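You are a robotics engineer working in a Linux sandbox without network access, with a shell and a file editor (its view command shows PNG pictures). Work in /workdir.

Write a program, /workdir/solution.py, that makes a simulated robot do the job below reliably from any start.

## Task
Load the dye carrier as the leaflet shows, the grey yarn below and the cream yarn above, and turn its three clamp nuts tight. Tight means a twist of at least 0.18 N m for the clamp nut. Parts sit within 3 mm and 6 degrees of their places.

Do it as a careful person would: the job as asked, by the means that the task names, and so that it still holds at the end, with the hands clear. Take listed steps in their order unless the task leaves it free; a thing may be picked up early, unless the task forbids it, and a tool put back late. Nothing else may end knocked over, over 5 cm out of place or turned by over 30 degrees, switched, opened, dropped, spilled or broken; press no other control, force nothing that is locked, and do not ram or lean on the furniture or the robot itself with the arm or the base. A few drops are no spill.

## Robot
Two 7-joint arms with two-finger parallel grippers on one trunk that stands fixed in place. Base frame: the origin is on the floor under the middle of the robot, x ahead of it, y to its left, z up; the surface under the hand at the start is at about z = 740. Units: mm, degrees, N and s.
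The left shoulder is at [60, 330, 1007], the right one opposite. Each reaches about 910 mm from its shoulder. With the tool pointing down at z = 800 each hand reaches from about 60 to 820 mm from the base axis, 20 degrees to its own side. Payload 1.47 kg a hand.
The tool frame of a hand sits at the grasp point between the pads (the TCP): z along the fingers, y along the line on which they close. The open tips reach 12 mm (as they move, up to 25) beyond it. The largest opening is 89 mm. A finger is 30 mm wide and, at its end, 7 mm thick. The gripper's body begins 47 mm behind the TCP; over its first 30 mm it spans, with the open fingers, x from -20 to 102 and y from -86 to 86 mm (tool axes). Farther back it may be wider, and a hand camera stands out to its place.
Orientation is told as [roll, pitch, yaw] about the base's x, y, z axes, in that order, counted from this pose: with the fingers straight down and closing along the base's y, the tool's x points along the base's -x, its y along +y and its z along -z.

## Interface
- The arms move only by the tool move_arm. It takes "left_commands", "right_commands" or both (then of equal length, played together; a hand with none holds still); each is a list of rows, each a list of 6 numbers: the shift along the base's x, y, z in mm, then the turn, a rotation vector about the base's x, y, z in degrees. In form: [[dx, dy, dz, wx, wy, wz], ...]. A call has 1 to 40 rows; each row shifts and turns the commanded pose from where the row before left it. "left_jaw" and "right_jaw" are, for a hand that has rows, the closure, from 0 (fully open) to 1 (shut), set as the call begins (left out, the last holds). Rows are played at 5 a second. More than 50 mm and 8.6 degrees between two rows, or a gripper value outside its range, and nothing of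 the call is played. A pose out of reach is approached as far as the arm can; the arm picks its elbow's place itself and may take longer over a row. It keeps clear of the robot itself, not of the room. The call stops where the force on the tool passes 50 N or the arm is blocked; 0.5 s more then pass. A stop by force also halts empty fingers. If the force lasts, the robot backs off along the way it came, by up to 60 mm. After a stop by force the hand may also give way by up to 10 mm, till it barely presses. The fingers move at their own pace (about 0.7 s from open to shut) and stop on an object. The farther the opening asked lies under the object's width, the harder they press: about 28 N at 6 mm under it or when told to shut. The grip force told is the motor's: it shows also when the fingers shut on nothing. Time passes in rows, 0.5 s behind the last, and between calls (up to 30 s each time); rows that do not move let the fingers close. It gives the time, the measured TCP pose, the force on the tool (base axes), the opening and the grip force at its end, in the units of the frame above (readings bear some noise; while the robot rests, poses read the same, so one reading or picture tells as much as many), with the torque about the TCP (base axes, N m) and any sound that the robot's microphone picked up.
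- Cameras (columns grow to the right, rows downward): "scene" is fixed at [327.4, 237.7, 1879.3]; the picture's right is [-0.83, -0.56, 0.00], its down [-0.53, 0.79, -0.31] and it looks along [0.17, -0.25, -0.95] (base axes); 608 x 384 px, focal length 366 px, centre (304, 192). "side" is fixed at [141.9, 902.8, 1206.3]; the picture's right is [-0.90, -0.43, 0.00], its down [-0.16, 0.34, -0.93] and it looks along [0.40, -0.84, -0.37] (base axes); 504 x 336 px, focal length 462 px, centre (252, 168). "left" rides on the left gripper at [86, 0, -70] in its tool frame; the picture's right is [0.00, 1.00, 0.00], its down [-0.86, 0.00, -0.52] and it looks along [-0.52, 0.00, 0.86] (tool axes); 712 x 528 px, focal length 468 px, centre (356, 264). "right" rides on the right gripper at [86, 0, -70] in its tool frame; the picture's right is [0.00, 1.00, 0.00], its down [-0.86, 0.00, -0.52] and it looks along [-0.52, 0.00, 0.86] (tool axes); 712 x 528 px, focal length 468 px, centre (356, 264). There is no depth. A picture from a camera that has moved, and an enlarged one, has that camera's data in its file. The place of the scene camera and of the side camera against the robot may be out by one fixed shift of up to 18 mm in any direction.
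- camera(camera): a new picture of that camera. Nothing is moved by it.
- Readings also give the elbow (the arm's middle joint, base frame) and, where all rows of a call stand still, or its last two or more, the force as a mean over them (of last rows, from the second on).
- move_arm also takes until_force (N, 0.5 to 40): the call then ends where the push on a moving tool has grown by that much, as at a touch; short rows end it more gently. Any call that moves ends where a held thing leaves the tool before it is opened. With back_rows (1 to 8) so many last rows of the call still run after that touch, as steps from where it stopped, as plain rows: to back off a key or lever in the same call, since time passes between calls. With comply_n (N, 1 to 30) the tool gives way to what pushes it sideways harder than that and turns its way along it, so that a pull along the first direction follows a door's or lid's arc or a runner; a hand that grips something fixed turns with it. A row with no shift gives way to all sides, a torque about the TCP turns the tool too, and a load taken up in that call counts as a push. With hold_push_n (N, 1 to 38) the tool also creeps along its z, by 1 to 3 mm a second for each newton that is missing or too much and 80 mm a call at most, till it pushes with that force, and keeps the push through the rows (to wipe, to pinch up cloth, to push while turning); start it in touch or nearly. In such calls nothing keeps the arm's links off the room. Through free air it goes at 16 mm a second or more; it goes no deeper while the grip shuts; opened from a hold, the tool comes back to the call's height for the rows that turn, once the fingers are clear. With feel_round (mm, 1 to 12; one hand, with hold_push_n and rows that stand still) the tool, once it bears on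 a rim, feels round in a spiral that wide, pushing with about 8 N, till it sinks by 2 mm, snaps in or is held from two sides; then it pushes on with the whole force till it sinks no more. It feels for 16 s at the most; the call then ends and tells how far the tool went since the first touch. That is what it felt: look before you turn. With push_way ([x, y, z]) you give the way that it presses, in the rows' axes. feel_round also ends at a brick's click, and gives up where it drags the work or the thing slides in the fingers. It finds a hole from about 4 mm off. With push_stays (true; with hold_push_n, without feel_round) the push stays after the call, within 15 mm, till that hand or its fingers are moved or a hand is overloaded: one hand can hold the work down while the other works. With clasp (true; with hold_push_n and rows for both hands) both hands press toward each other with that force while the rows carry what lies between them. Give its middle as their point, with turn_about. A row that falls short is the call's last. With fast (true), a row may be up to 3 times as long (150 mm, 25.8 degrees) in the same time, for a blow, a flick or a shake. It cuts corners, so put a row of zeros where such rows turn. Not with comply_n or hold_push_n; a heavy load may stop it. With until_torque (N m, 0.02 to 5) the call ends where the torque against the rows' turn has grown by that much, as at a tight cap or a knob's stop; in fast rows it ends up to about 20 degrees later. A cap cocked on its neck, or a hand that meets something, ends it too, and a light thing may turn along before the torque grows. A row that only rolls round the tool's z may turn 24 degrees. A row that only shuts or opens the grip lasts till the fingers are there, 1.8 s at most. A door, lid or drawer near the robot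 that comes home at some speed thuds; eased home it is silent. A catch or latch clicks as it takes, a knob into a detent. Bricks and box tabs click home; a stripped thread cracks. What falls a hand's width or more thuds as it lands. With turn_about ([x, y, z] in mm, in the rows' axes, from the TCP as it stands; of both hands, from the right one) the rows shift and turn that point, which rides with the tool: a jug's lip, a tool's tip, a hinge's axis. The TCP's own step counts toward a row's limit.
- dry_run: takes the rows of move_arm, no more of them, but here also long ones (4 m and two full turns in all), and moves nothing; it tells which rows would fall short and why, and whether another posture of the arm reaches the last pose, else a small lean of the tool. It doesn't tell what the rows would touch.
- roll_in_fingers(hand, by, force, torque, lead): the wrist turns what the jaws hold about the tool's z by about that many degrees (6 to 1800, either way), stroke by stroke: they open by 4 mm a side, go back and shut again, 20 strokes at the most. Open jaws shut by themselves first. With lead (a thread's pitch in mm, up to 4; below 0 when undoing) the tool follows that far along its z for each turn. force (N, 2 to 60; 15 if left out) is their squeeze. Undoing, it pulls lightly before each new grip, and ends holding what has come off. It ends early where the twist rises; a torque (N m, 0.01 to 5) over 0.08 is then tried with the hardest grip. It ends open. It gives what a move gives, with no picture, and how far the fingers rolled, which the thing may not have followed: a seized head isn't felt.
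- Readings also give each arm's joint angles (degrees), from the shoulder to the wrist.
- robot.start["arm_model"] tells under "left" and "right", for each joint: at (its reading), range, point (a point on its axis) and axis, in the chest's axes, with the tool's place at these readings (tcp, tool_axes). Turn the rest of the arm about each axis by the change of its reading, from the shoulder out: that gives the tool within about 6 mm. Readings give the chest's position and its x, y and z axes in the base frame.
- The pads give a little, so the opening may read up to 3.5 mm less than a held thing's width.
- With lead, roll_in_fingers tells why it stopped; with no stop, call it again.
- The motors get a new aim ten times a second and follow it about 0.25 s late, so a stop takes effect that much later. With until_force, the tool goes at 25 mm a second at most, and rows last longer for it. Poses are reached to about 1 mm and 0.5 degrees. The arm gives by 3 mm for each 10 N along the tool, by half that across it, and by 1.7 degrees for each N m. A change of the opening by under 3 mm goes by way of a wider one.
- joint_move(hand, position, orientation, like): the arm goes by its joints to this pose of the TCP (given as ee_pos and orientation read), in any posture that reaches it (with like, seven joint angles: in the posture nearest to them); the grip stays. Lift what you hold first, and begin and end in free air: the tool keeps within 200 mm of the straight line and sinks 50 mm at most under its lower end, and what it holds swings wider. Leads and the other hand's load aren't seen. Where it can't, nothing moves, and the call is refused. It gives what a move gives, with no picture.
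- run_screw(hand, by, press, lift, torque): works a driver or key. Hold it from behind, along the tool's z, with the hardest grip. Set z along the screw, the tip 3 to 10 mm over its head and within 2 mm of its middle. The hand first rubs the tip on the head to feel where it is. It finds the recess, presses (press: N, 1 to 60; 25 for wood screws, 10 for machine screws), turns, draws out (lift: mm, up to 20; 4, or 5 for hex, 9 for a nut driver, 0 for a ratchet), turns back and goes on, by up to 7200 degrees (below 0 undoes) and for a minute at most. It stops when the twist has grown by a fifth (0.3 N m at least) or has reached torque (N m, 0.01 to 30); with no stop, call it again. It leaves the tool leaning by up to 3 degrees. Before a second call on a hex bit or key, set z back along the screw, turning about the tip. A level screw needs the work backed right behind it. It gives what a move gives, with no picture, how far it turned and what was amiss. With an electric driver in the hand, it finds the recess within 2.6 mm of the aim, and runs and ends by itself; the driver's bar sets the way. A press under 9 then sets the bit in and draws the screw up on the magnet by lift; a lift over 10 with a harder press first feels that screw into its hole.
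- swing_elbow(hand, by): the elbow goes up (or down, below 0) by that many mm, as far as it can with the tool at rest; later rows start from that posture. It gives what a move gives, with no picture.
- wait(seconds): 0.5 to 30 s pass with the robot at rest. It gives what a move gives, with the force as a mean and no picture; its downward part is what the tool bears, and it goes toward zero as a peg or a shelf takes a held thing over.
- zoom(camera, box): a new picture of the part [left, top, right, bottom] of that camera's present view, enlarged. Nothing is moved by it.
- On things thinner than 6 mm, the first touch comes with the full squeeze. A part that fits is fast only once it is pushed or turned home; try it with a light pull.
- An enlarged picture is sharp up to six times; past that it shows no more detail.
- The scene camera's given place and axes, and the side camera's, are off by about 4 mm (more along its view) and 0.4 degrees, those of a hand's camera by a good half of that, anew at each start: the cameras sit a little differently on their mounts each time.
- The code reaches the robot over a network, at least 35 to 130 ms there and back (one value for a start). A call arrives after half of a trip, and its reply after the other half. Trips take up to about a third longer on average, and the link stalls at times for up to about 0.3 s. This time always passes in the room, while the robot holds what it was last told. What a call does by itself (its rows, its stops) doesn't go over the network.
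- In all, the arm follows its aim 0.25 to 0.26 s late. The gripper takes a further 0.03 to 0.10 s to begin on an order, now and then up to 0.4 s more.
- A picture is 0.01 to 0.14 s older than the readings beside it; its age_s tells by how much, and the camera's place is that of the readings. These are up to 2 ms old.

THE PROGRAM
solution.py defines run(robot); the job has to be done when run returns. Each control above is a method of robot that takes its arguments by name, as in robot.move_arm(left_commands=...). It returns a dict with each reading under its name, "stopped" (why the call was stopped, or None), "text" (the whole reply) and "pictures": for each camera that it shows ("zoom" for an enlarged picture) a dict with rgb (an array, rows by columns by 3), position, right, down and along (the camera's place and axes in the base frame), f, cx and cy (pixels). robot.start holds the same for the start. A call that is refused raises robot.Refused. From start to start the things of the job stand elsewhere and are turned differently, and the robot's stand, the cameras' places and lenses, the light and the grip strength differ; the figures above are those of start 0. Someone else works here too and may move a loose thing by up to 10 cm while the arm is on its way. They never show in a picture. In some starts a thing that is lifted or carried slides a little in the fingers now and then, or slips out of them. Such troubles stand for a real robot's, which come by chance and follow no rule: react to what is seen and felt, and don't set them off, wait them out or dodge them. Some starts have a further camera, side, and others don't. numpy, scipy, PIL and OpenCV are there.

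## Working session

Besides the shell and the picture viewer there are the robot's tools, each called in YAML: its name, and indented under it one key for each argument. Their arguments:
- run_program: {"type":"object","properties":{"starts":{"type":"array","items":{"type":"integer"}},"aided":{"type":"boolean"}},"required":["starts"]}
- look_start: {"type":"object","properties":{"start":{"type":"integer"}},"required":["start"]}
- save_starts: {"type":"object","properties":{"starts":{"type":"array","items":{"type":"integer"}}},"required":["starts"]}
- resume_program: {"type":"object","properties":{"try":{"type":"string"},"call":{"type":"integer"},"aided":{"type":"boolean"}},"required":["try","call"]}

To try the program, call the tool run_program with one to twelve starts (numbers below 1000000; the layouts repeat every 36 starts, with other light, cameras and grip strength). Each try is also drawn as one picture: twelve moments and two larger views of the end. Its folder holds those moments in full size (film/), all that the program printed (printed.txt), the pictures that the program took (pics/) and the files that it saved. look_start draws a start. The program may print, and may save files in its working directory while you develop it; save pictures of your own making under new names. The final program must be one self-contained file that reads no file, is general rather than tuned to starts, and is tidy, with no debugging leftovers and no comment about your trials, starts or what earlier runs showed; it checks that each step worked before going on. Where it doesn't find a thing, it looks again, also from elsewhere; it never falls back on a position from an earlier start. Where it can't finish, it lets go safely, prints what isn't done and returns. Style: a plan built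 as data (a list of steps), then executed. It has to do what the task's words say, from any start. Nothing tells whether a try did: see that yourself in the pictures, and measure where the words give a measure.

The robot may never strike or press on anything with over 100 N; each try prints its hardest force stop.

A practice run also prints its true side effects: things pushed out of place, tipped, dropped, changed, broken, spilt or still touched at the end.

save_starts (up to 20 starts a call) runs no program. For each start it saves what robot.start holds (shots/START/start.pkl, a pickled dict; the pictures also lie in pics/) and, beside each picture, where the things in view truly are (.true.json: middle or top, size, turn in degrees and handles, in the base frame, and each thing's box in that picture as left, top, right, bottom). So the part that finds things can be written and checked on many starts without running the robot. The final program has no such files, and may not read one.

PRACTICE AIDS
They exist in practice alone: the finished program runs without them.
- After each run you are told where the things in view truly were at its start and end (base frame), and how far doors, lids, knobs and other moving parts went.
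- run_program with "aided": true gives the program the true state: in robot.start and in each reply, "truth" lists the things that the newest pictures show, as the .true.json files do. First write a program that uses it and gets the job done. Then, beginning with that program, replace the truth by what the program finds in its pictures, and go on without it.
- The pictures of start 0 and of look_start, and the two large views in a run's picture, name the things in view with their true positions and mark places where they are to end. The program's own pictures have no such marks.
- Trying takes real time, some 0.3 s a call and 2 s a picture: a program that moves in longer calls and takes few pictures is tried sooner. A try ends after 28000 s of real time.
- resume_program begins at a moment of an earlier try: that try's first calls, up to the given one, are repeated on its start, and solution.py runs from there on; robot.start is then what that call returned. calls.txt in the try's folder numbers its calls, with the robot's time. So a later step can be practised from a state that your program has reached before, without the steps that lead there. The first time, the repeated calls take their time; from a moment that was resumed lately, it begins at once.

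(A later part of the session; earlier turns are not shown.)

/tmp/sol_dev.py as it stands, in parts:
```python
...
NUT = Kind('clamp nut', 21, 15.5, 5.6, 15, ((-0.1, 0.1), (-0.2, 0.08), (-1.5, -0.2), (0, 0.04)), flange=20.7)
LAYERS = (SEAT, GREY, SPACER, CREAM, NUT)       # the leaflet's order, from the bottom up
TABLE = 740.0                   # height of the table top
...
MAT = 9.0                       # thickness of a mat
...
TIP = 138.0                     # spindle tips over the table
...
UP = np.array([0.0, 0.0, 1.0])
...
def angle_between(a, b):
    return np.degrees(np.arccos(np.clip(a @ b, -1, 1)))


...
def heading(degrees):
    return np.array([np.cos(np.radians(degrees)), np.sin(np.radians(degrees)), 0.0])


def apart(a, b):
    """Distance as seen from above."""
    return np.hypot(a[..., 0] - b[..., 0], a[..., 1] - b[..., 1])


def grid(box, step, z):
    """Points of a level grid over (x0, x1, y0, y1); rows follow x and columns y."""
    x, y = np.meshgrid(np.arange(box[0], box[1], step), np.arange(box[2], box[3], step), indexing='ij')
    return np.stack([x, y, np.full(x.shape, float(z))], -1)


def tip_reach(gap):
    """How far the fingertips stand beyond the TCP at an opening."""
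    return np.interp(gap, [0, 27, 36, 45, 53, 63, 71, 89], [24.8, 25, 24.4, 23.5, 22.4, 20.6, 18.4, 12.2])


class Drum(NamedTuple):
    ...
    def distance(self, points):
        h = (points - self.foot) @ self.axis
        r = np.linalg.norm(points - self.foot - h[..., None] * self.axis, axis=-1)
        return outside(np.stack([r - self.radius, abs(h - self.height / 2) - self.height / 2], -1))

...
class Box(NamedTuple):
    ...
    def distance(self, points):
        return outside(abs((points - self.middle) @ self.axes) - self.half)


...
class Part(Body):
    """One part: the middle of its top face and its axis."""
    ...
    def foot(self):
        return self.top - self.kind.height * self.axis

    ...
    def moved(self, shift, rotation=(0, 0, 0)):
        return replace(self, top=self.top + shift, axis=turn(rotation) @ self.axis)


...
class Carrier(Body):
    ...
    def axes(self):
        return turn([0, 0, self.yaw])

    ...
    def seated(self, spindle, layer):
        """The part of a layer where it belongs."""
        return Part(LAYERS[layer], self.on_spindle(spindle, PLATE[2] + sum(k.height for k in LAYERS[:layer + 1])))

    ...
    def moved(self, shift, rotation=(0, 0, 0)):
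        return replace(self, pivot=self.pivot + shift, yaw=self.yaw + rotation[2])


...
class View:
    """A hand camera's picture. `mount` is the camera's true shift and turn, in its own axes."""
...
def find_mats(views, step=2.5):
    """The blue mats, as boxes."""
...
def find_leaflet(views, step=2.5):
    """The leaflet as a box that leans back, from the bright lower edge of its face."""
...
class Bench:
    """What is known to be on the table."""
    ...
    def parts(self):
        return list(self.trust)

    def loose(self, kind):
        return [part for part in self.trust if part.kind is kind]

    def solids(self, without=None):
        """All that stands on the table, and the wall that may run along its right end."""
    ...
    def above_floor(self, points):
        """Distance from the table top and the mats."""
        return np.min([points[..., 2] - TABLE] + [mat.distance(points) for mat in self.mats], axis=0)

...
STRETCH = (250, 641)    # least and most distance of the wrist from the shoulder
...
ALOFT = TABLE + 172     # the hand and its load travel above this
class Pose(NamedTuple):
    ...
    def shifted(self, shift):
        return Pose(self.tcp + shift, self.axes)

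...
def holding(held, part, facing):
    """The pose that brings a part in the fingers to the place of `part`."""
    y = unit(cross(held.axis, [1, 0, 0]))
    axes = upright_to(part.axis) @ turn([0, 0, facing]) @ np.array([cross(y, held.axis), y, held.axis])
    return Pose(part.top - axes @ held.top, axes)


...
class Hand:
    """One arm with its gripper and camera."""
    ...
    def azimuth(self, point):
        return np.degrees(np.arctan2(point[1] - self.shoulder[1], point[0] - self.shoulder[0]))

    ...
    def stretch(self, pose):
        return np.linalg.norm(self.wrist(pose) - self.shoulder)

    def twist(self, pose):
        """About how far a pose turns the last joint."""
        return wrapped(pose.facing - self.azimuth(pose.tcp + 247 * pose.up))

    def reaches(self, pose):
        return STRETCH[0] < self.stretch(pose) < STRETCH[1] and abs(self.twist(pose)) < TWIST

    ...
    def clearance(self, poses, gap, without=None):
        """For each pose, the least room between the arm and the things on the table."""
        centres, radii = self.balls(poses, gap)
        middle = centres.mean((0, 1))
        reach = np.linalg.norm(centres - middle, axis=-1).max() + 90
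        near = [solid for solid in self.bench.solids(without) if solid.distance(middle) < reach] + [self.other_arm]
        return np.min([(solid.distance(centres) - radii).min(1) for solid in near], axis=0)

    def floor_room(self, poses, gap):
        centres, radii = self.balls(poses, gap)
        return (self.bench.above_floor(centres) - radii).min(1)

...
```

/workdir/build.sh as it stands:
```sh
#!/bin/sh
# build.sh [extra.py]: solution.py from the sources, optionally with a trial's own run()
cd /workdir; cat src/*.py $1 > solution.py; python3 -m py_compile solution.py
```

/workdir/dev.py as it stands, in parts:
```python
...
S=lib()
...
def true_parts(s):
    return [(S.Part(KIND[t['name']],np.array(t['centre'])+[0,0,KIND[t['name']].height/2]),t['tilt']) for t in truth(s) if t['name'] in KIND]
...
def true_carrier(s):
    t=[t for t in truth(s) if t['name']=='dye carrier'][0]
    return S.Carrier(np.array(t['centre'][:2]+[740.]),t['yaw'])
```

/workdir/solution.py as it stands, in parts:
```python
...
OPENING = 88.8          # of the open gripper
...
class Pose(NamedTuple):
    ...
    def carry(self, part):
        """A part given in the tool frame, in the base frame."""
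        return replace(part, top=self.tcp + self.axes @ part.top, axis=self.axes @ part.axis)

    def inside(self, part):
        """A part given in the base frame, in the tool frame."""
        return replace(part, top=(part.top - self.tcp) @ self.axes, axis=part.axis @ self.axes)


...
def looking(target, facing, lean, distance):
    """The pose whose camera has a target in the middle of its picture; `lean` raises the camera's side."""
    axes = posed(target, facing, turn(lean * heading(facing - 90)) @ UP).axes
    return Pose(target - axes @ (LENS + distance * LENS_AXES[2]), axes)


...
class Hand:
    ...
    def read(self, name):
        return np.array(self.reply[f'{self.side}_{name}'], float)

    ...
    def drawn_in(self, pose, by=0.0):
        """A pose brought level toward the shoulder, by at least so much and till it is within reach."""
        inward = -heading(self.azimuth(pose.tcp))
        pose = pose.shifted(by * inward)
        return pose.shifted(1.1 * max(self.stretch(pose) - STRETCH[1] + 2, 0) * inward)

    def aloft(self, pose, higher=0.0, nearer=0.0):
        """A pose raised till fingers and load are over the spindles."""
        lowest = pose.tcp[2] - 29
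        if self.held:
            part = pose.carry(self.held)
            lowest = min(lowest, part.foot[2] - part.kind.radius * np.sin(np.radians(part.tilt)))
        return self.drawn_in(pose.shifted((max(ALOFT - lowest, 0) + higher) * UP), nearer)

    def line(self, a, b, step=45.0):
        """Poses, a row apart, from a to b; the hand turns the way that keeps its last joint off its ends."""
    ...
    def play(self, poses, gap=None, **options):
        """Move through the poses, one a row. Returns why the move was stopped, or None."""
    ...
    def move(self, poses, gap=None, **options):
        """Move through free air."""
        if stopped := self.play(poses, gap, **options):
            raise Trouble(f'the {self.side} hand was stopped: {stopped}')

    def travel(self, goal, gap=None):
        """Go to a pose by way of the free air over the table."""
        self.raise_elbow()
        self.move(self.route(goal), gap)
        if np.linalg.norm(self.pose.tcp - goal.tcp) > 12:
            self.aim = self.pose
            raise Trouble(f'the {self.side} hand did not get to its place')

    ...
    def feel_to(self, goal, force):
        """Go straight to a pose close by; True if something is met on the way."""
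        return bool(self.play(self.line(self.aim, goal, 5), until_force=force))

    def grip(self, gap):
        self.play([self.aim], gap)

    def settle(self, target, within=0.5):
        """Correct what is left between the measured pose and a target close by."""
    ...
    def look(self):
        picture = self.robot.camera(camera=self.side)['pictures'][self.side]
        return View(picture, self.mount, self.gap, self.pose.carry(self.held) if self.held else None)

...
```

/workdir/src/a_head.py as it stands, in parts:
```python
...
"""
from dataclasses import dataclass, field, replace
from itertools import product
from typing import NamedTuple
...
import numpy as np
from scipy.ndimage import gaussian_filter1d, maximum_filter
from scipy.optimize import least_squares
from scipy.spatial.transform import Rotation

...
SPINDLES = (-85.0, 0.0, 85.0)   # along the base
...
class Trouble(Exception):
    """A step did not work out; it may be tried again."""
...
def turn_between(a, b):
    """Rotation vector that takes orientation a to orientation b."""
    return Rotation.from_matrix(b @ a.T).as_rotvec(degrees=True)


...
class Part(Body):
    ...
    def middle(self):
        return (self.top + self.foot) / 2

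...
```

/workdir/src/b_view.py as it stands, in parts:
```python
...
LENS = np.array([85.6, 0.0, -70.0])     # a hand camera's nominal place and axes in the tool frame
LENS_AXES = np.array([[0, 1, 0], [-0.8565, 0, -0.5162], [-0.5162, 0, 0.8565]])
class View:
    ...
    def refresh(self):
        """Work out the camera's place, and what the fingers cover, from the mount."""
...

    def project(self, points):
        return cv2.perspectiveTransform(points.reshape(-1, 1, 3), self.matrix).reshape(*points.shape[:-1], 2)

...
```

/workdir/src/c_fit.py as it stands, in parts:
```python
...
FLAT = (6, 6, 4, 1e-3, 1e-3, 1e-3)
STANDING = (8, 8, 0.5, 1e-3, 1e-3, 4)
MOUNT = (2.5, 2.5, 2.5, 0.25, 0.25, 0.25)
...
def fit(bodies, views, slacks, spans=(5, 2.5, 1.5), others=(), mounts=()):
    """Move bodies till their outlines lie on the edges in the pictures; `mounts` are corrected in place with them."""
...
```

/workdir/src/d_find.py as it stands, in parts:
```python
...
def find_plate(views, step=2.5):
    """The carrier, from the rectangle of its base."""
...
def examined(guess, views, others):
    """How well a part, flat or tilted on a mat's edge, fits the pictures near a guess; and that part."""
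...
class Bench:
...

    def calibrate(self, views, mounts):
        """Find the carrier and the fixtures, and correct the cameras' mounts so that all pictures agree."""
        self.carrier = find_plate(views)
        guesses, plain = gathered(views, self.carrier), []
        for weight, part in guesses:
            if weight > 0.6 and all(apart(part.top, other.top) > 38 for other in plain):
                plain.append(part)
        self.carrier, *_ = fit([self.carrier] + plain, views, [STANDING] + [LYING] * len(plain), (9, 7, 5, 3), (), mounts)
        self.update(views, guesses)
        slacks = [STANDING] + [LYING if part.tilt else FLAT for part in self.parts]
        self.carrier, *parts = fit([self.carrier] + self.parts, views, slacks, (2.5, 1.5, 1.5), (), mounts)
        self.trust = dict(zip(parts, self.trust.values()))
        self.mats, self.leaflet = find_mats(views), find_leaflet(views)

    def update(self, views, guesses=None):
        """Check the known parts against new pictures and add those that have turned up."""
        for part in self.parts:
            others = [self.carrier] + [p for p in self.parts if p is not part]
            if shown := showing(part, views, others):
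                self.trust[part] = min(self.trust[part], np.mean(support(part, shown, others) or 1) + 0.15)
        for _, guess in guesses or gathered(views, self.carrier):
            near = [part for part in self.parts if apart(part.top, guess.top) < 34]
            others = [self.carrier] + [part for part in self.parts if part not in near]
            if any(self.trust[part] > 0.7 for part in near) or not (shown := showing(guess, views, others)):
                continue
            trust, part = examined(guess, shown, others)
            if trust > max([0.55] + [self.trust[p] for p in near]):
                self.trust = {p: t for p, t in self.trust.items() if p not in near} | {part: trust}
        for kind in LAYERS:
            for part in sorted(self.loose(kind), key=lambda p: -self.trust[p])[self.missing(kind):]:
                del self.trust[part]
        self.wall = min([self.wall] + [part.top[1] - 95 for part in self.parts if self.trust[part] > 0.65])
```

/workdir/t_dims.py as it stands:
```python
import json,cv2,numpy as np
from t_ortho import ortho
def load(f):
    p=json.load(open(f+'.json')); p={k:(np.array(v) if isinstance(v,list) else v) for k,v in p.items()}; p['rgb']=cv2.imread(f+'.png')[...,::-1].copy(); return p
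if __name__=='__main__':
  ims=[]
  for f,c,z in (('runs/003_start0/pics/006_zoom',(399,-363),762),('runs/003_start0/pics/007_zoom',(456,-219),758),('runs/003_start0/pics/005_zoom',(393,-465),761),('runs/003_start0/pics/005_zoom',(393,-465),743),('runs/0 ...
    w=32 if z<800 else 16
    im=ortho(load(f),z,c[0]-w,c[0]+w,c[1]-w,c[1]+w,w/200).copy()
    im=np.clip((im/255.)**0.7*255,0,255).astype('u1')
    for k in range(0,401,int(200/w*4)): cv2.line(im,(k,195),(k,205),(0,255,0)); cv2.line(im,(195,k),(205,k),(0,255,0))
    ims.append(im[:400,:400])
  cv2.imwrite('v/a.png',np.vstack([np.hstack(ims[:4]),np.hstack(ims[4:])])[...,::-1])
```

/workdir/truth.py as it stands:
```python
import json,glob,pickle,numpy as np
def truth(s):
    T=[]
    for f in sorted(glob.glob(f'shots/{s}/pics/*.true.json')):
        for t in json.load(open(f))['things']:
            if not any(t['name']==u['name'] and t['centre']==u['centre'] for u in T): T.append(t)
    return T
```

```bash
cd /workdir && cat > src/f_plan.py <<'E'


# ---------------------------------------------------------------- choosing hands, grips and ways

LEANS = (0, 8, 16, 24, 32, 40)      # of the tool against a part's axis; leaning adds reach
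SLACK = 14.0                        # how much wider than a part the fingers open
HOVER = TABLE + 98                  # from this height the TCP goes down along a part's axis
PEEK = 45.0                         # step aside from which the camera sees a spindle past the load


class Grasp(NamedTuple):
    cost: float
    hand: Hand
    part: Part
    held: Part      # the part in the tool frame
    facing: float


def in_fingers(kind, lean):
    """Where a part sits in the tool frame when the lowest corner of the pads has its bite on it."""
    axis = np.array([np.sin(np.radians(lean)), 0, -np.cos(np.radians(lean))])
    tip = tip_reach(2 * kind.radius)
    crossing = np.array([-0.3 * min(lean, 20), 0, tip])
    corner = np.array([-11.5, 0, tip - 3.5]) - 3.5 * axis
    return Part(kind, crossing + axis * (kind.bite + (corner - crossing) @ axis), axis)


def hover(pose, axis):
    return pose.shifted(axis * max((HOVER - pose.tcp[2]) / axis[2], 30))


def strain(hand, pose):
    """A cost for being near the end of the arm's reach or twist."""
    return max(hand.stretch(pose) - 610, 0) / 12 + (hand.twist(pose) / 130) ** 4


def grasp_room(hand, part, poses):
    """The least room beside a part for open fingers that come down to each of the poses."""
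    gap = 2 * part.kind.radius + SLACK
    return np.min([hand.clearance([pose.shifted(rise * part.axis) for pose in poses], gap, part)
                   for rise in (0, 25, 60, 110)], axis=0)


def best_grasp(hand, part, held):
    """The best way to have the hand round a part on the table with a given hold on it, or None."""
    poses = {facing: holding(held, part, facing) for facing in range(0, 360, 12)}
    poses = {facing: pose for facing, pose in poses.items() if hand.reaches(pose) and hand.reaches(hover(pose, part.axis))}
    if not poses:
        return None
    width = 2 * part.kind.radius
    rooms = grasp_room(hand, part, list(poses.values()))
    floors = np.minimum(*(hand.floor_room(list(poses.values()), gap) for gap in (width, width + SLACK)))
    grasps = [Grasp(40 / min(room, 20) + 2 * rise + strain(hand, pose), hand, part, held.moved(-rise * held.axis), facing)
              for (facing, pose), room, rise in zip(poses.items(), rooms, np.maximum(0.8 - floors, 0))
              if room > 2 and rise < 0.35 * part.kind.bite]
    return min(grasps, key=lambda grasp: grasp.cost, default=None)


def over_tip(held, carrier, spindle, facing, height):
    """The pose that has the underside of the load so far over a spindle's tip."""
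    return holding(held, Part(held.kind, carrier.tip(spindle) + (height + held.kind.height) * UP), facing)


def peek_pose(held, carrier, spindle, facing):
    return over_tip(held, carrier, spindle, facing, ALOFT - TABLE - TIP).shifted(-PEEK * heading(facing))


def turning_arc(hand, held, spindle):
    """The facing at which a stroke on a nut begins and how far it can go clockwise."""
    carrier = hand.bench.carrier
    facings = hand.azimuth(carrier.tip(spindle)) + np.arange(140, -141, -8)
    low, high = ([over_tip(held, carrier, spindle, facing, height) for facing in facings] for height in (-8, 6))
    free = hand.clearance(low, 2 * NUT.radius + SLACK) > 2
    best, start = (0, 0), None
    for facing, is_free, a, b in zip(facings, free, low, high):
        start = (facing if start is None else start) if is_free and hand.reaches(a) and hand.reaches(b) else None
        if start is not None and start - facing > best[1]:
            best = (start, start - facing)
    return best


def best_placing(hand, held, spindle):
    """Cost, facing and depth below the tip for putting a held part on a spindle, or None."""
    carrier, kind = hand.bench.carrier, held.kind

    def reachable(facing):
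        return hand.reaches(over_tip(held, carrier, spindle, facing, 15)) and \
            hand.stretch(peek_pose(held, carrier, spindle, facing)) < STRETCH[1] + 15

    if kind is NUT:
        start, sweep = turning_arc(hand, held, spindle)
        facing = next((f for f in np.arange(start, start - sweep + 55, -8) if reachable(f)), None)
        return None if facing is None else (800 / sweep, facing, 0.0)
    full = carrier.tip(spindle)[2] - carrier.seated(spindle, LAYERS.index(kind)).foot[2]
    depths = np.r_[np.arange(0, full - 3, 3), full - 1.5]
    options = []
    for facing in filter(reachable, range(0, 360, 15)):
        poses = [over_tip(held, carrier, spindle, facing, -depth) for depth in depths]
        count = np.logical_and.accumulate(hand.clearance(poses, 2 * kind.radius + SLACK) > 2.5).sum()
        if count and depths[count - 1] > 30:
            options.append(((full - depths[count - 1]) / 8 + strain(hand, poses[0]), facing, depths[count - 1]))
    return min(options, default=None)


def direct_grasp(hands, parts, spindle):
    """The best grasp of one of the parts with which the same hand can put it on a spindle, or None."""
    options = []
    for hand, lean in product(hands, LEANS):
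        if options and lean / 4 + 2 > min(option.cost for option in options):
            continue
        held = in_fingers(parts[0].kind, lean)
        grasps = [grasp for part in parts if (grasp := best_grasp(hand, part, held))]
        if grasps and (placing := best_placing(hand, held, spindle)):
            options += [grasp._replace(cost=grasp.cost + placing[0] + lean / 4) for grasp in grasps]
    return min(options, key=lambda grasp: grasp.cost, default=None)


def free_spots(bench, kind):
    """Parts of a kind as they would stand on level, free places of the table."""
    known = np.array([bench.carrier.pivot] + [mat.middle for mat in bench.mats])
    points = grid((known[:, 0].min() - 110, 760, -420, 560), 22, TABLE + MAT + 1).reshape(-1, 3)
    ring = np.array([(kind.radius + 18) * heading(a) for a in range(0, 360, 30)])
    floor = bench.above_floor(points[:, None] + ring)
    room = np.min([solid.distance(points) for solid in bench.solids()], axis=0) - kind.radius
    return [Part(kind, point + (kind.height - height) * UP)
            for point, height, level, free in zip(points, floor[:, 0], np.ptp(floor, axis=1) < 0.1, room > 30) if level and free]


def relay(hands, parts, spindle):
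    """A grasp of one of the parts and a place to put it from which a hand can take it on to a spindle, or None."""
    kind = parts[0].kind
    spots = free_spots(hands[0].bench, kind)
    grasps = [grasp._replace(cost=grasp.cost + lean / 4) for hand, part, lean in product(hands, parts, LEANS)
              if (grasp := best_grasp(hand, part, in_fingers(kind, lean)))]
    tip = hands[0].bench.carrier.tip(spindle)
    taker = min(hands, key=lambda hand: apart(hand.shoulder, tip))
    for grasp in sorted(grasps, key=lambda grasp: grasp.cost)[:4]:
        def awkwardness(spot):
            return sum(max(abs(apart(hand.shoulder, spot.top) - 540), 110) for hand in (grasp.hand, taker)) \
                + apart(spot.top, tip) / 10
        for spot in sorted(spots, key=awkwardness)[:30:2]:
            if (down := best_grasp(grasp.hand, spot, grasp.held)) and down.cost < 8 \
                    and (onward := direct_grasp(hands, [spot], spindle)) and onward.cost < 25:
                return grasp, spot
    return None
E
cat > t_plan.py <<'E'
from dev import *
import time,sys
def bench_from_truth(s):
    d=pickle.load(open(f'shots/{s}/start.pkl','rb'))
    B=S.Bench(); B.carrier=true_carrier(s)
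    v=S.View(d['pictures']['scene'],np.zeros(6),88.); v.free[:]=2; v.free[:4]=v.free[-4:]=0; v.free[:,:4]=v.free[:,-4:]=0
    B.mats=S.find_mats([v]); B.leaflet=S.find_leaflet([v])
    for p,t in true_parts(s):
        if t:
            m=min(B.mats,key=lambda m:m.distance(p.top)) if B.mats else None
            if m:
                l=(p.top-m.middle)@m.axes; k=np.argmax((abs(l)-m.half)[:2]); out=m.axes[:,k]*np.sign(l[k])
                ax=np.cos(np.radians(t))*S.UP+np.sin(np.radians(t))*out; p=S.Part(p.kind,p.middle+ax*p.kind.height/2,ax)
        else: p=S.Part(p.kind,np.r_[p.top[:2],(740 if p.foot[2]<744 else 749)+p.kind.height])
        B.trust[p]=.9
    B.mats=[m._replace(half=m.half-[14,14,0]) for m in B.mats]
    B.wall=min([-530]+[p.top[1]-95 for p in B.parts])
    return B,[S.Hand(types.SimpleNamespace(start=d),h,B) for h in('left','right')]
if __name__=='__main__':
  for s in map(int,sys.argv[1:]):
    B,H=bench_from_truth(s); out=[]; t0=time.time()
    for layer,kind in enumerate(S.LAYERS):
        for sp in range(3):
            g=S.direct_grasp(H,B.loose(kind),sp); pre=''
            lean=lambda g:round(S.angle_between(g.held.axis,-S.UP))
            if not g:
                r=S.relay(H,B.loose(kind),sp)
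                if not r: out.append('FAIL'); B.carrier.loads[sp]+=1; continue
                del B.trust[r[0].part]; B.trust[r[1]]=.9; pre=f'{r[0].hand.side[0]}{lean(r[0])}>'
                g=S.direct_grasp(H,B.loose(kind),sp)
            room=S.grasp_room(g.hand,g.part,[S.holding(g.held,g.part,g.facing)])[0]
            out.append(f'{pre}{g.hand.side[0]}{lean(g)}'+(f'!{room:.0f}' if room<5 else '')+(f'({S.turning_arc(g.hand,g.held,sp)[1]:.0f})' if kind is S.NUT else '')); del B.trust[g.part]; B.carrier.loads[sp]+=1
    print(s,f'{time.time()-t0:.0f}s m{len(B.mats)}l{len(B.leaflet)}',' '.join(out),flush=True)
E
export OMP_NUM_THREADS=1; timeout 560 python3 t_plan.py 0 1 2 3 4 5 > v/o1.txt 2>&1 & timeout 560 python3 t_plan.py 7 18 28 33 16 24 > v/o2.txt 2>&1; wait; cat v/o1.txt v/o2.txt
```

```text
0 13s m2l1 r0 r24 l32 l0 r0 r0 r0 r0 r0 l0 l0 l8 r0(280) l0(280) r8(280)
1 9s m2l1 l0 r0 r24 l0 l8 l16 l0 r0 r8 l0 r0 l8 r8(120) r16(216) r24(248)
2 7s m2l1 l0 r32 r40 l0 l0 l0 l0 l0 r16 l0 l0 l0 l8(280) r8(152) r8(280)
3 11s m0l1 l0 r0 r24 l0 l0 l0 l0 r0 r0 l0 r0 l0 r0(280) r0(280) r8(280)
4 13s m1l1 l0 r0 r0 r0 l0 l0 l0 r0 l0 l0 r0 l0 r0(280) r8(280) r16(280)
5 11s m1l1 r0 r0 r24 r0 l0 l8 r0 r0 r8 r0 l0 l8 r0(280) l0(280) r16(136)
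7 9s m2l1 l0 r24 r24 l0 l0 l24 l16 r16 r16 l0 l0 l16 l0(280) l8(280) r24(104)
18 8s m2l1 l0 r24 r40 l0 l0 l16 l0 l16 l40 l0 l0 l8 l0(280) l0(280) l16(136)
28 10s m2l1 l0 l0 l24 l0 l0 l8 l0 l0 l24 l0 l0 l32 r24(120) r40(88) r40>l8(120)
33 10s m2l1 l24 r24 r0 l24 l0 l32 l16 r8 r0 l24 l0 r16 l32(120) r16(120) r16(232)
16 10s m2l1 r0 r24 r24 l0 l0 l0 r0 l0 r24 l0 l0 l0 l0(280) l8(280) r24(88)
24 9s m2l1 r24 r32 r40 l0 l0 l24 r0 r8 r16 l0 l0 l24 l0(280) r8(136) r24(104)
```

```bash
cd /workdir && python3 - <<'E'
s=open('src/f_plan.py').read()
a=s.index("def direct_grasp"); b=s.index("def free_spots")
s=s[:a]+'''def direct_grasp(hands, parts, spindles):
    """The grasp with which one hand takes a part to the first of the spindles, leaving the others their best parts.

    None if that part has to be put down nearer first."""
    best = {}
    for hand, lean in product(hands, LEANS):
        held = in_fingers(parts[0].kind, lean)
        grasps = [grasp for part in parts if (grasp := best_grasp(hand, part, held))]
        placings = {spindle: best_placing(hand, held, spindle) for spindle in spindles if grasps}
        for grasp, spindle in product(grasps, spindles):
            cost = grasp.cost + placings[spindle][0] + lean / 4 if placings[spindle] else np.inf
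            if cost < (best[grasp.part, spindle].cost if (grasp.part, spindle) in best else np.inf):
                best[grasp.part, spindle] = grasp._replace(cost=cost)
    order = min(permutations(parts), key=lambda order: sum(
        best[pair].cost if pair in best else 40 + (pair[1] == spindles[0]) for pair in zip(order, spindles)))
    return best.get((order[0], spindles[0]))


'''+s[b:]
s=s.replace("direct_grasp(hands, [spot], spindle))","direct_grasp(hands, [spot], [spindle]))")
s+='''

def nut_grip(hands, spindle):
    """The hand and the hold that give long strokes on a spindle's nut."""
    def merit(hand, lean):
        return min(turning_arc(hand, in_fingers(NUT, lean), spindle)[1], 200) - 5 * lean

    hand, lean = max(product(hands, LEANS), key=lambda option: merit(*option))
    return hand, in_fingers(NUT, lean)
'''
open('src/f_plan.py','w').write(s)
s=open('src/a_head.py').read()
s=s.replace("from itertools import product","from itertools import permutations, product").replace(", maximum_filter","").replace("from scipy.optimize import least_squares\n","")
open('src/a_head.py','w').write(s)
s=open('src/b_view.py').read()
s=s.replace('''    def project(self, points):''','''    def from_tool(self):
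        """The same picture, with places told in the tool frame."""
        view = copy(self)
        view.given_lens, view.given_axes, view.held = LENS, LENS_AXES, None
        view.refresh()
        return view

    def project(self, points):''')
open('src/b_view.py','w').write(s)
s=open('src/a_head.py').read()
s=s.replace("from dataclasses","from copy import copy\nfrom dataclasses")
open('src/a_head.py','w').write(s)
s=open('src/d_find.py').read()
s=s.replace('''    def calibrate(self, views, mounts):
        """Find the carrier and the fixtures, and correct the cameras' mounts so that all pictures agree."""
        self.carrier = find_plate(views)
''','''    def calibrate(self, views, mounts):
        """Find the carrier and the fixtures, and correct the cameras' mounts so that all pictures agree."""
        self.carrier, self.trust = find_plate(views), {}
''')
s=s.replace('''    def update(self, views, guesses=None):''','''    def confirm(self, part, views):
        """A known part as close pictures show it, or None if it is not there."""
        self.trust.pop(part, None)
        others = [self.carrier] + [other for other in self.parts if apart(other.top, part.top) > 30]
        trust, found = examined(part, views, others)
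        if trust < 0.55:
            return None
        if not found.tilt:
            floor = min((TABLE, TABLE + MAT), key=lambda z: abs(z - found.foot[2]))
            found, = fit([found.moved((floor - found.foot[2]) * UP)], views, [STANDING], (2, 1.5), others)
        self.trust = {other: t for other, t in self.trust.items() if other in others} | {found: trust}
        return found

    def update(self, views, guesses=None):''')
open('src/d_find.py','w').write(s)
s=open('src/c_fit.py').read()
s=s.replace("STANDING = (8, 8, 0.5, 1e-3, 1e-3, 4)","STANDING = (8, 8, 0.1, 1e-3, 1e-3, 4)\nGRIPPED = (4, 0.7, 3, 0.7, 6, 1)         # in the tool frame")
open('src/c_fit.py','w').write(s)
E
cat > src/g_job.py <<'E'


# ---------------------------------------------------------------- the skills

PITCH = 1.5         # of the thread
TIGHT = 0.25        # twist at which a nut is left, with a margin over the 0.18 asked for
SURVEY = (          # where the left camera looks, its facing, lean and distance; the right one mirrors it
    ((470, 420), 0, 15, 420), ((760, 420), 0, 25, 400), ((760, 100), -30, 25, 400), ((450, 70), -100, 15, 400),
    ((480, 520), -90, 0, 420), ((680, 480), -125, 0, 420), ((600, 230), 95, 0, 400))


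class Job:
    """The two hands, what they know of the table, and the steps that they can do."""

    def __init__(self, robot):
        self.bench = Bench()
        self.hands = [Hand(robot, side, self.bench) for side in ('left', 'right')]
        self.active = None

    def use(self, hand):
        """Park the other hand before this one works."""
        if self.active not in (None, hand):
            self.active.travel(self.active.rest)
        self.active = hand
        return hand

    # looking

    def survey_views(self, hand, shift=0):
        views = []
        for (x, y), facing, lean, distance in SURVEY:
            target = np.array([x + shift, hand.sign * y + 40, TABLE])
            self.use(hand).travel(hand.drawn_in(looking(target, hand.sign * facing, lean, distance)), OPENING)
            views.append(hand.look())
        return views

    def survey(self):
        """Find the carrier and all parts, calibrating the hand cameras on them."""
        self.use(self.hands[1]).travel(self.hands[1].rest)
        views = [view for hand in self.hands for view in self.survey_views(hand)]
        self.bench.calibrate(views, [hand.mount for hand in self.hands])
        if np.percentile(support(self.bench.carrier, views) or 0, 50) < 0.5:
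            raise Trouble('the carrier was not found')

    def check_carrier(self, views):
        bench = self.bench
        carrier, = fit([bench.carrier], views, [STANDING], (5, 2.5, 1.5), bench.parts)
        if np.mean(support(carrier, views, bench.parts) or 0) < 0.45:
            raise Trouble('the carrier is not where it was')
        bench.carrier = carrier

    def check_load(self, hand):
        """Look how the part sits in the fingers. Returns the picture."""
        view = hand.look()
        close = [view.from_tool()]
        held, = fit([hand.held], close, [GRIPPED], (4, 2, 1, 0.8))
        if np.mean(support(held, close) or 0) < 0.5:
            raise Trouble(f'the {held.kind.name} is not seen in the fingers')
        hand.held, view.held = held, hand.pose.carry(held)
        return view

    def is_seated(self, hand, layer, spindle):
        """Whether a look from the hand's place shows the part of a layer down on its spindle."""
        views = [hand.look()]
        carrier = self.bench.carrier
        expected = carrier.seated(spindle, layer)
        part, = fit([expected], views, [(0.7, 0.7, 4, 0.5, 0.5, 0.5)], (3, 1.5), [carrier])
        return np.mean(support(part, views, [carrier]) or 0) > 0.45 and abs(part.top[2] - expected.top[2]) < 4

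    # handling

    def pick(self, grasp):
        hand, part, bench = self.use(grasp.hand), grasp.part, self.bench
        width = 2 * part.kind.radius
        hand.travel(hand.aloft(hover(holding(grasp.held, part, grasp.facing), part.axis)), OPENING)
        views = [hand.look()]
        bench.update(views)
        for closer in (True, False):
            if not (part := bench.confirm(part, views)):
                raise Trouble(f'a {grasp.part.kind.name} is not where it was')
            pose = holding(grasp.held, part, grasp.facing)
            if grasp_room(hand, part, [pose])[0] < 0.5:
                raise Trouble(f'there is no room for the fingers beside a {part.kind.name}')
            if closer:
                if hand.feel_to(hover(pose, part.axis), 8):
                    raise Trouble('the hand met something on its way down')
                views.append(hand.look())
        pose = pose.shifted(max(0.8 - hand.floor_room([pose], width)[0], 0) * part.axis)
        above = pose.shifted((part.kind.bite + 5) * part.axis)
        hand.grip(width + SLACK)
        if hand.feel_to(above, 8):
            raise Trouble('the hand met something on its way down')
        hand.settle(above, 0.8)
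        if hand.feel_to(hand.aim.shifted(pose.tcp - above.tcp), 5):
            if np.linalg.norm(hand.pose.tcp - pose.tcp) > 3:
                raise Trouble(f'the fingers met something beside a {part.kind.name}')
        else:
            hand.settle(pose, 0.8)
        hand.grip(width - 9)
        if not -5 < hand.gap - width < 3:
            raise Trouble(f'the fingers did not close on the {part.kind.name}')
        held = hand.pose.inside(part)
        hand.held = held.moved(np.array([0, -held.middle[1], 0]))
        del bench.trust[part]
        hand.move(hand.line(hand.aim, hover(pose, part.axis), 12))

    def put_down(self, hand, spot):
        """Set the load on a free, level place."""
        hand.travel(hand.aloft(hand.aim))
        self.check_load(hand)
        if not (down := best_grasp(hand, spot, hand.held)):
            raise Trouble('the place for putting down cannot be reached')
        pose = holding(hand.held, spot, down.facing)
        hand.travel(hand.aloft(pose))
        self.check_load(hand)
        pose = holding(hand.held, spot, down.facing)
        if not hand.feel_to(pose.shifted(-5 * UP), 4) or hand.pose.tcp[2] > pose.tcp[2] + 6:
            raise Trouble('the part did not come down on the table')
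        self.bench.trust[spot] = 0.8
        self.let_go(hand)

    def let_go(self, hand):
        hand.grip(2 * hand.held.kind.radius + SLACK)
        hand.held = None
        hand.move(hand.line(hand.aim, hand.aim.shifted(25 * UP), 10))
        hand.move(hand.line(hand.aim, hand.aloft(hand.aim), 25))

    def fetch(self, kind, spindle):
        """Get a part into a hand that can take it to the spindle."""
        spindles = [s for s, load in enumerate(self.bench.carrier.loads) if load <= LAYERS.index(kind) and s >= spindle]
        parts = self.bench.loose(kind)
        if not parts:
            raise Trouble(f'no {kind.name} is seen')
        if not (grasp := direct_grasp(self.hands, parts, spindles)):
            if not (way := relay(self.hands, parts, spindle)):
                raise Trouble(f'no {kind.name} can be reached')
            self.pick(way[0])
            self.put_down(way[0].hand, way[1])
            grasp = direct_grasp(self.hands, [way[1]], [spindle])
        self.pick(grasp)
        return grasp.hand

    def thread_on(self, hand, spindle):
        """Bring the load over a spindle and lower it as far as the hand can follow."""
        bench = self.bench
        if not (placing := best_placing(hand, hand.held, spindle)):
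            raise Trouble('the spindle cannot be reached with this grip')
        _, facing, depth = placing
        hand.travel(hand.drawn_in(peek_pose(hand.held, bench.carrier, spindle, facing)))
        views = [self.check_load(hand)]
        self.check_carrier(views)
        pose = over_tip(hand.held, bench.carrier, spindle, facing, 14)
        hand.move(hand.line(hand.aim, pose, 12) + [pose])
        views.append(self.check_load(hand))
        self.check_carrier(views)
        pose = over_tip(hand.held, bench.carrier, spindle, facing, 4)
        hand.move(hand.line(hand.aim, pose, 5) + [pose])
        hand.settle(pose, 0.35)
        touched = hand.feel_to(hand.aim.shifted(-(4 + (depth or 4)) * UP), 6)
        reached = pose.tcp[2] - 4 - hand.pose.tcp[2]
        if hand.held.kind is not NUT and touched and reached < 12:
            raise Trouble(f'the {hand.held.kind.name} met the spindle\'s tip')
        return facing

    def run_down(self, hand, spindle, held, facing, limit):
        """Turn the nut in the fingers clockwise, stroke by stroke, by `limit` degrees at most. True once it is tight."""
        start, sweep = turning_arc(hand, held, spindle)
        carrier = self.bench.carrier
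        nut = hand.aim.carry(held)
        seated = carrier.seated(spindle, LAYERS.index(NUT)).top[2]
        turned = 0
        while True:
            angles = np.linspace(0, facing - start + sweep, int((facing - start + sweep) / 8) + 2)[1:]
            sink = np.minimum(PITCH * angles / 360, max(nut.top[2] - seated + 1, 0))
            before = hand.read('torque')[2]
            stopped = hand.play([holding(held, nut.moved(-s * UP), facing - a) for a, s in zip(angles, sink)],
                                until_torque=TIGHT + 0.03)
            twist = hand.read('torque')[2] - before
            reached = start - (start - hand.aim.facing + 10) % 360 + 10
            turned += facing - reached
            nut = nut.moved(-min(PITCH * (facing - reached) / 360, sink[-1]) * UP)
            hand.grip(2 * NUT.radius + SLACK)
            if stopped or turned > limit:
                return abs(twist) > TIGHT - 0.03
            nut = Part(NUT, np.r_[carrier.tip(spindle)[:2], nut.top[2]])
            back = [holding(held, nut, f) for f in np.linspace(reached, start, int((start - reached) / 8) + 2)[1:]]
            hand.move(back + back[-1:])
            facing = start
            hand.grip(2 * NUT.radius - 9)

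    # the steps

    def load(self, kind, spindle):
        layer = LAYERS.index(kind)
        hand = self.active if self.active.held else self.fetch(kind, spindle)
        facing = self.thread_on(hand, spindle)
        if kind is NUT:
            self.run_down(hand, spindle, hand.held, facing, 2300)
        self.let_go(hand)
        if not self.is_seated(hand, layer, spindle):
            raise Trouble(f'the {kind.name} is not seen on its spindle')
        self.bench.carrier.loads[spindle] = layer + 1

    def withdraw(self):
        self.active.travel(self.active.rest, OPENING)


# ---------------------------------------------------------------- the plan

class Step(NamedTuple):
    what: str
    skill: object
    arguments: tuple = ()


PLAN = [Step('find the carrier and the parts', Job.survey),
        *(Step(f'put a {kind.name} on spindle {spindle + 1}', Job.load, (kind, spindle))
          for kind in LAYERS for spindle in range(len(SPINDLES))),
        Step('take the hands away', Job.withdraw)]


def run(robot):
    job = Job(robot)
    for done, step in enumerate(PLAN):
        try:
            step.skill(job, *step.arguments)
        except Trouble as trouble:
            print(f'Stopped, because {trouble}. Not done: ' + step.what)
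            return
E
cat > x_log.py <<'E'


# ---- development log
import pickle as _pk, functools as _ft, time as _tm
np.set_printoptions(precision=2, suppress=True, linewidth=200)
_LOG = open('log.txt', 'w', buffering=1); _N = [0]; _T = [0]; _LOOKS = []; _JOB = []
def _say(*a): print(f'{_N[0]:4d} {_T[0]:6.1f}', *a, file=_LOG)
def _fmt(x):
    if isinstance(x, Part): return f'{x.kind.name[:5]}{x.top}{x.axis if x.tilt else ""}'
    if isinstance(x, Carrier): return f'car{x.pivot}{x.yaw:.2f}'
    if isinstance(x, Grasp): return f'G({x.cost:.1f} {x.hand.side} {_fmt(x.part)} lean {angle_between(x.held.axis, -UP):.0f} f{x.facing})'
    if isinstance(x, Hand): return x.side
    if isinstance(x, Kind): return x.name
    if isinstance(x, Pose): return f'P{x.tcp}f{x.facing:.0f}'
    if isinstance(x, (View, Job, Bench)): return ''
    if isinstance(x, (list, tuple)): return '(' + ' '.join(map(_fmt, x)) + ')'
    if isinstance(x, (float, np.floating)): return f'{x:.2f}'
    return str(x)
class _Robot:
    def __init__(s, r): s.r = r; s.start = r.start; s.Refused = r.Refused
    def __getattr__(s, name):
        def call(**k):
            _N[0] += 1
            try: o = getattr(s.r, name)(**k)
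            except s.r.Refused as e: _say('REFUSED', name, e); raise
            _T[0] = o.get('time_s', _T[0])
            h = 'left' if 'left_commands' in k else 'right'
            if name == 'move_arm' and (o['stopped'] or 'until_force' in k or 'until_torque' in k or 'hold_push_n' in k or len(k[h + '_commands']) == 1):
                _say('   mv', h[0], len(k[h + '_commands']), [x for x in k if 'comm' not in x], np.array(o[h + '_ee_pos']), 'F', np.array(o[h + '_ft_force']), 'T', np.array(o[h + '_torque']), 'gap', o[h + '_finger_gap'], o[h + '_gripper_force'], (o['stopped'] or '')[:150])
            for l in o['text'].split('\n'):
                if 'sound' in l or 'heard' in l or 'microph' in l: _say('   SOUND', l[:150])
            if name not in ('move_arm', 'camera'): _say('   ', name, o.get('stopped'))
            return o
        return call
def _wrap(owner, name, before=True, after=None):
    f = getattr(owner, name) if owner else globals()[name]
    @_ft.wraps(f)
    def g(*a, **k):
        if before: _say(name, *map(_fmt, a))
        try: o = f(*a, **k)
        except Trouble as e:
            if not hasattr(e, 'said'): e.said = 1; _say('TROUBLE', name, e)
            raise
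        if after: after(o, *a)
        return o
    if owner: setattr(owner, name, g)
    else: globals()[name] = g
_S = [None]; _support = support
def support(*a, **k):
    _S[0] = _support(*a, **k); return _S[0]
def _look(v, h):
    _LOOKS.append((_N[0], h.side, h.mount.copy(), h.gap, (h.held.kind.name, h.held.top, h.held.axis) if h.held else None, (h.bench.carrier.pivot, h.bench.carrier.yaw, list(h.bench.carrier.loads)) if h.bench.carrier else None))
    _pk.dump(_LOOKS, open('looks.pkl', 'wb'))
_wrap(Hand, 'look', False, _look)
_wrap(Hand, 'settle', False, lambda o, h, p, *a: _say('   settled', h.pose.tcp - p.tcp, turn_between(p.axes, h.pose.axes)))
_wrap(Bench, 'confirm', False, lambda o, b, p, v: _say('   confirm', _fmt(o), b.trust.get(o, 0) and round(b.trust[o], 2), np.array(_S[0])))
_wrap(Bench, 'calibrate', False, lambda o, b, v, m: _say('   calibrated', m, _fmt(b.carrier), len(b.parts), len(b.mats), len(b.leaflet), b.wall, np.array(list(b.trust.values()))))
_wrap(Job, 'check_load', False, lambda o, j, h: _say('   held', _fmt(h.held), np.array(_S[0])))
_wrap(Job, 'check_carrier', False, lambda o, j, v: _say('   ', _fmt(j.bench.carrier), np.array(_S[0])))
_wrap(Job, 'is_seated', False, lambda o, *a: _say('   seated', o, np.array(_S[0])))
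for _n in ('pick', 'put_down', 'thread_on', 'run_down', 'load', 'tighten', 'search', 'recover', 'find_carrier', 'survey', 'fetch'):
    if hasattr(Job, _n): _wrap(Job, _n, _n != 'fetch')
PLAN = [s._replace(skill=getattr(Job, s.skill.__name__)) for s in PLAN]
_run = run
def run(robot):
    _run(_Robot(robot))
    _say('END', round(_tm.process_time()))
E
./build.sh x_log.py; wc -l solution.py
```

```text
1371 solution.py
```

run_program:
  starts: [4,2]

```text
start 4: the program ran to its end; ended at 120 s after 35 calls; force stops 0; side effects: none; picture: runs/013_start4/film.png
truly, at the start (base frame, mm): dye carrier middle [515.0, -10.0, 809.0], turned -90.0 degrees; grey yarn package middle [614.0, 137.0, 761.0], turned -30.0 degrees; grey yarn package middle [413.0, 117.0, 761.0], turned -22.0 degrees; grey yarn package middle [506.0, 294.0, 770.0], turned -76.0 degrees; cream yarn package middle [626.0, 327.0, 770.0], turned 144.0 degrees; cream yarn package middle [637.0, 439.0, 766.0], turned -124.0 degrees; cream yarn package middle [373.0, -7.0, 761.0], turned 7.0 degrees; steel seat middle [320.0, -88.0, 746.0], turned -153.0 degrees; red spacer middle [403.0, -99.0, 744.0], turned -104.0 degrees; steel seat middle [640.0, -121.0, 746.0], turned 95.0 degrees; red spacer middle [623.0, -200.0, 751.0], turned 13.0 degrees; steel seat middle [490.0, -178.0, 746.0], turned 32.0 degrees; red spacer middle [377.0, -207.0, 753.0], turned -165.0 degrees; clamp nut middle [626.0, -501.0, 750.0], turned -132.0 degrees; clamp nut middle [330.0, -386.0, 750.0], turned 121.0 degrees; clamp nut middle [673.0, -295.0, 750.0], turned 175.0 degrees
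truly, at the end (base frame, mm): dye carrier middle [515.0, -10.0, 809.0], turned -90.0 degrees; grey yarn package middle [614.0, 137.0, 761.0], turned -30.0 degrees; grey yarn package middle [413.0, 117.0, 761.0], turned -22.0 degrees; grey yarn package middle [506.0, 294.0, 770.0], turned -76.0 degrees; cream yarn package middle [626.0, 327.0, 770.0], turned 144.0 degrees; cream yarn package middle [637.0, 439.0, 766.0], turned -124.0 degrees; cream yarn package middle [373.0, -7.0, 761.0], turned 7.0 degrees; steel seat middle [320.0, -88.0, 746.0], turned -153.0 degrees; red spacer middle [403.0, -99.0, 744.0], turned -104.0 degrees; steel seat middle [640.0, -121.0, 746.0], turned 95.0 degrees; red spacer middle [623.0, -200.0, 751.0], turned 13.0 degrees; steel seat middle [490.0, -178.0, 746.0], turned 32.0 degrees; red spacer middle [377.0, -207.0, 753.0], turned -165.0 degrees; clamp nut middle [626.0, -501.0, 750.0], turned -132.0 degrees; clamp nut middle [330.0, -386.0, 750.0], turned 121.0 degrees; clamp nut middle [673.0, -295.0, 750.0], turned 175.0 degrees
Stopped, because a steel seat is not where it was. Not done: put a steel seat on spindle 1

start 2: the program ran to its end; ended at 237 s after 95 calls; force stops 0; side effects: none; picture: runs/013_start2/film.png
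truly, at the start (base frame, mm): dye carrier middle [575.0, 147.0, 809.0], turned -78.0 degrees; grey yarn package middle [720.0, 209.0, 761.0], turned 65.0 degrees; grey yarn package middle [460.0, 234.0, 761.0], turned -95.0 degrees; grey yarn package middle [649.0, 563.0, 761.0], turned -88.0 degrees; cream yarn package middle [665.0, 463.0, 770.0], turned -139.0 degrees; cream yarn package middle [504.0, 461.0, 770.0], turned -99.0 degrees; cream yarn package middle [579.0, 348.0, 770.0], turned -64.0 degrees; steel seat middle [743.0, -176.0, 753.0], turned -120.0 degrees; red spacer middle [769.0, -74.0, 744.0], turned -172.0 degrees; steel seat middle [452.0, -75.0, 746.0], turned 131.0 degrees; red spacer middle [455.0, 58.0, 744.0], turned 140.0 degrees; steel seat middle [894.0, -196.0, 746.0], turned 67.0 degrees; red spacer middle [638.0, -71.0, 744.0], turned -47.0 degrees; clamp nut middle [686.0, -267.0, 759.0], turned -142.0 degrees; clamp nut middle [643.0, -417.0, 750.0], turned 99.0 degrees; clamp nut middle [733.0, 45.0, 750.0], turned -174.0 degrees
truly, at the end (base frame, mm): dye carrier middle [575.0, 147.0, 809.0], turned -78.0 degrees; grey yarn package middle [720.0, 209.0, 761.0], turned 65.0 degrees; grey yarn package middle [460.0, 234.0, 761.0], turned -95.0 degrees; grey yarn package middle [649.0, 563.0, 761.0], turned -88.0 degrees; cream yarn package middle [665.0, 463.0, 770.0], turned -139.0 degrees; cream yarn package middle [504.0, 461.0, 770.0], turned -99.0 degrees; cream yarn package middle [579.0, 348.0, 770.0], turned -64.0 degrees; steel seat middle [576.0, 147.0, 770.0], turned -111.0 degrees; red spacer middle [769.0, -74.0, 744.0], turned -172.0 degrees; steel seat middle [451.0, -74.0, 746.0], turned 132.0 degrees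; red spacer middle [455.0, 58.0, 744.0], turned 140.0 degrees; steel seat middle [593.0, 63.0, 770.0], turned 66.0 degrees; red spacer middle [638.0, -71.0, 744.0], turned -47.0 degrees; clamp nut middle [686.0, -267.0, 759.0], turned -142.0 degrees; clamp nut middle [643.0, -417.0, 750.0], turned 99.0 degrees; clamp nut middle [733.0, 45.0, 750.0], turned -174.0 degrees
Stopped, because the left hand was stopped: stopped in row 7 (left hand): the held thing left the tool; the commanded pose is now the measured one. Not done: put a steel seat on spindle 3
```

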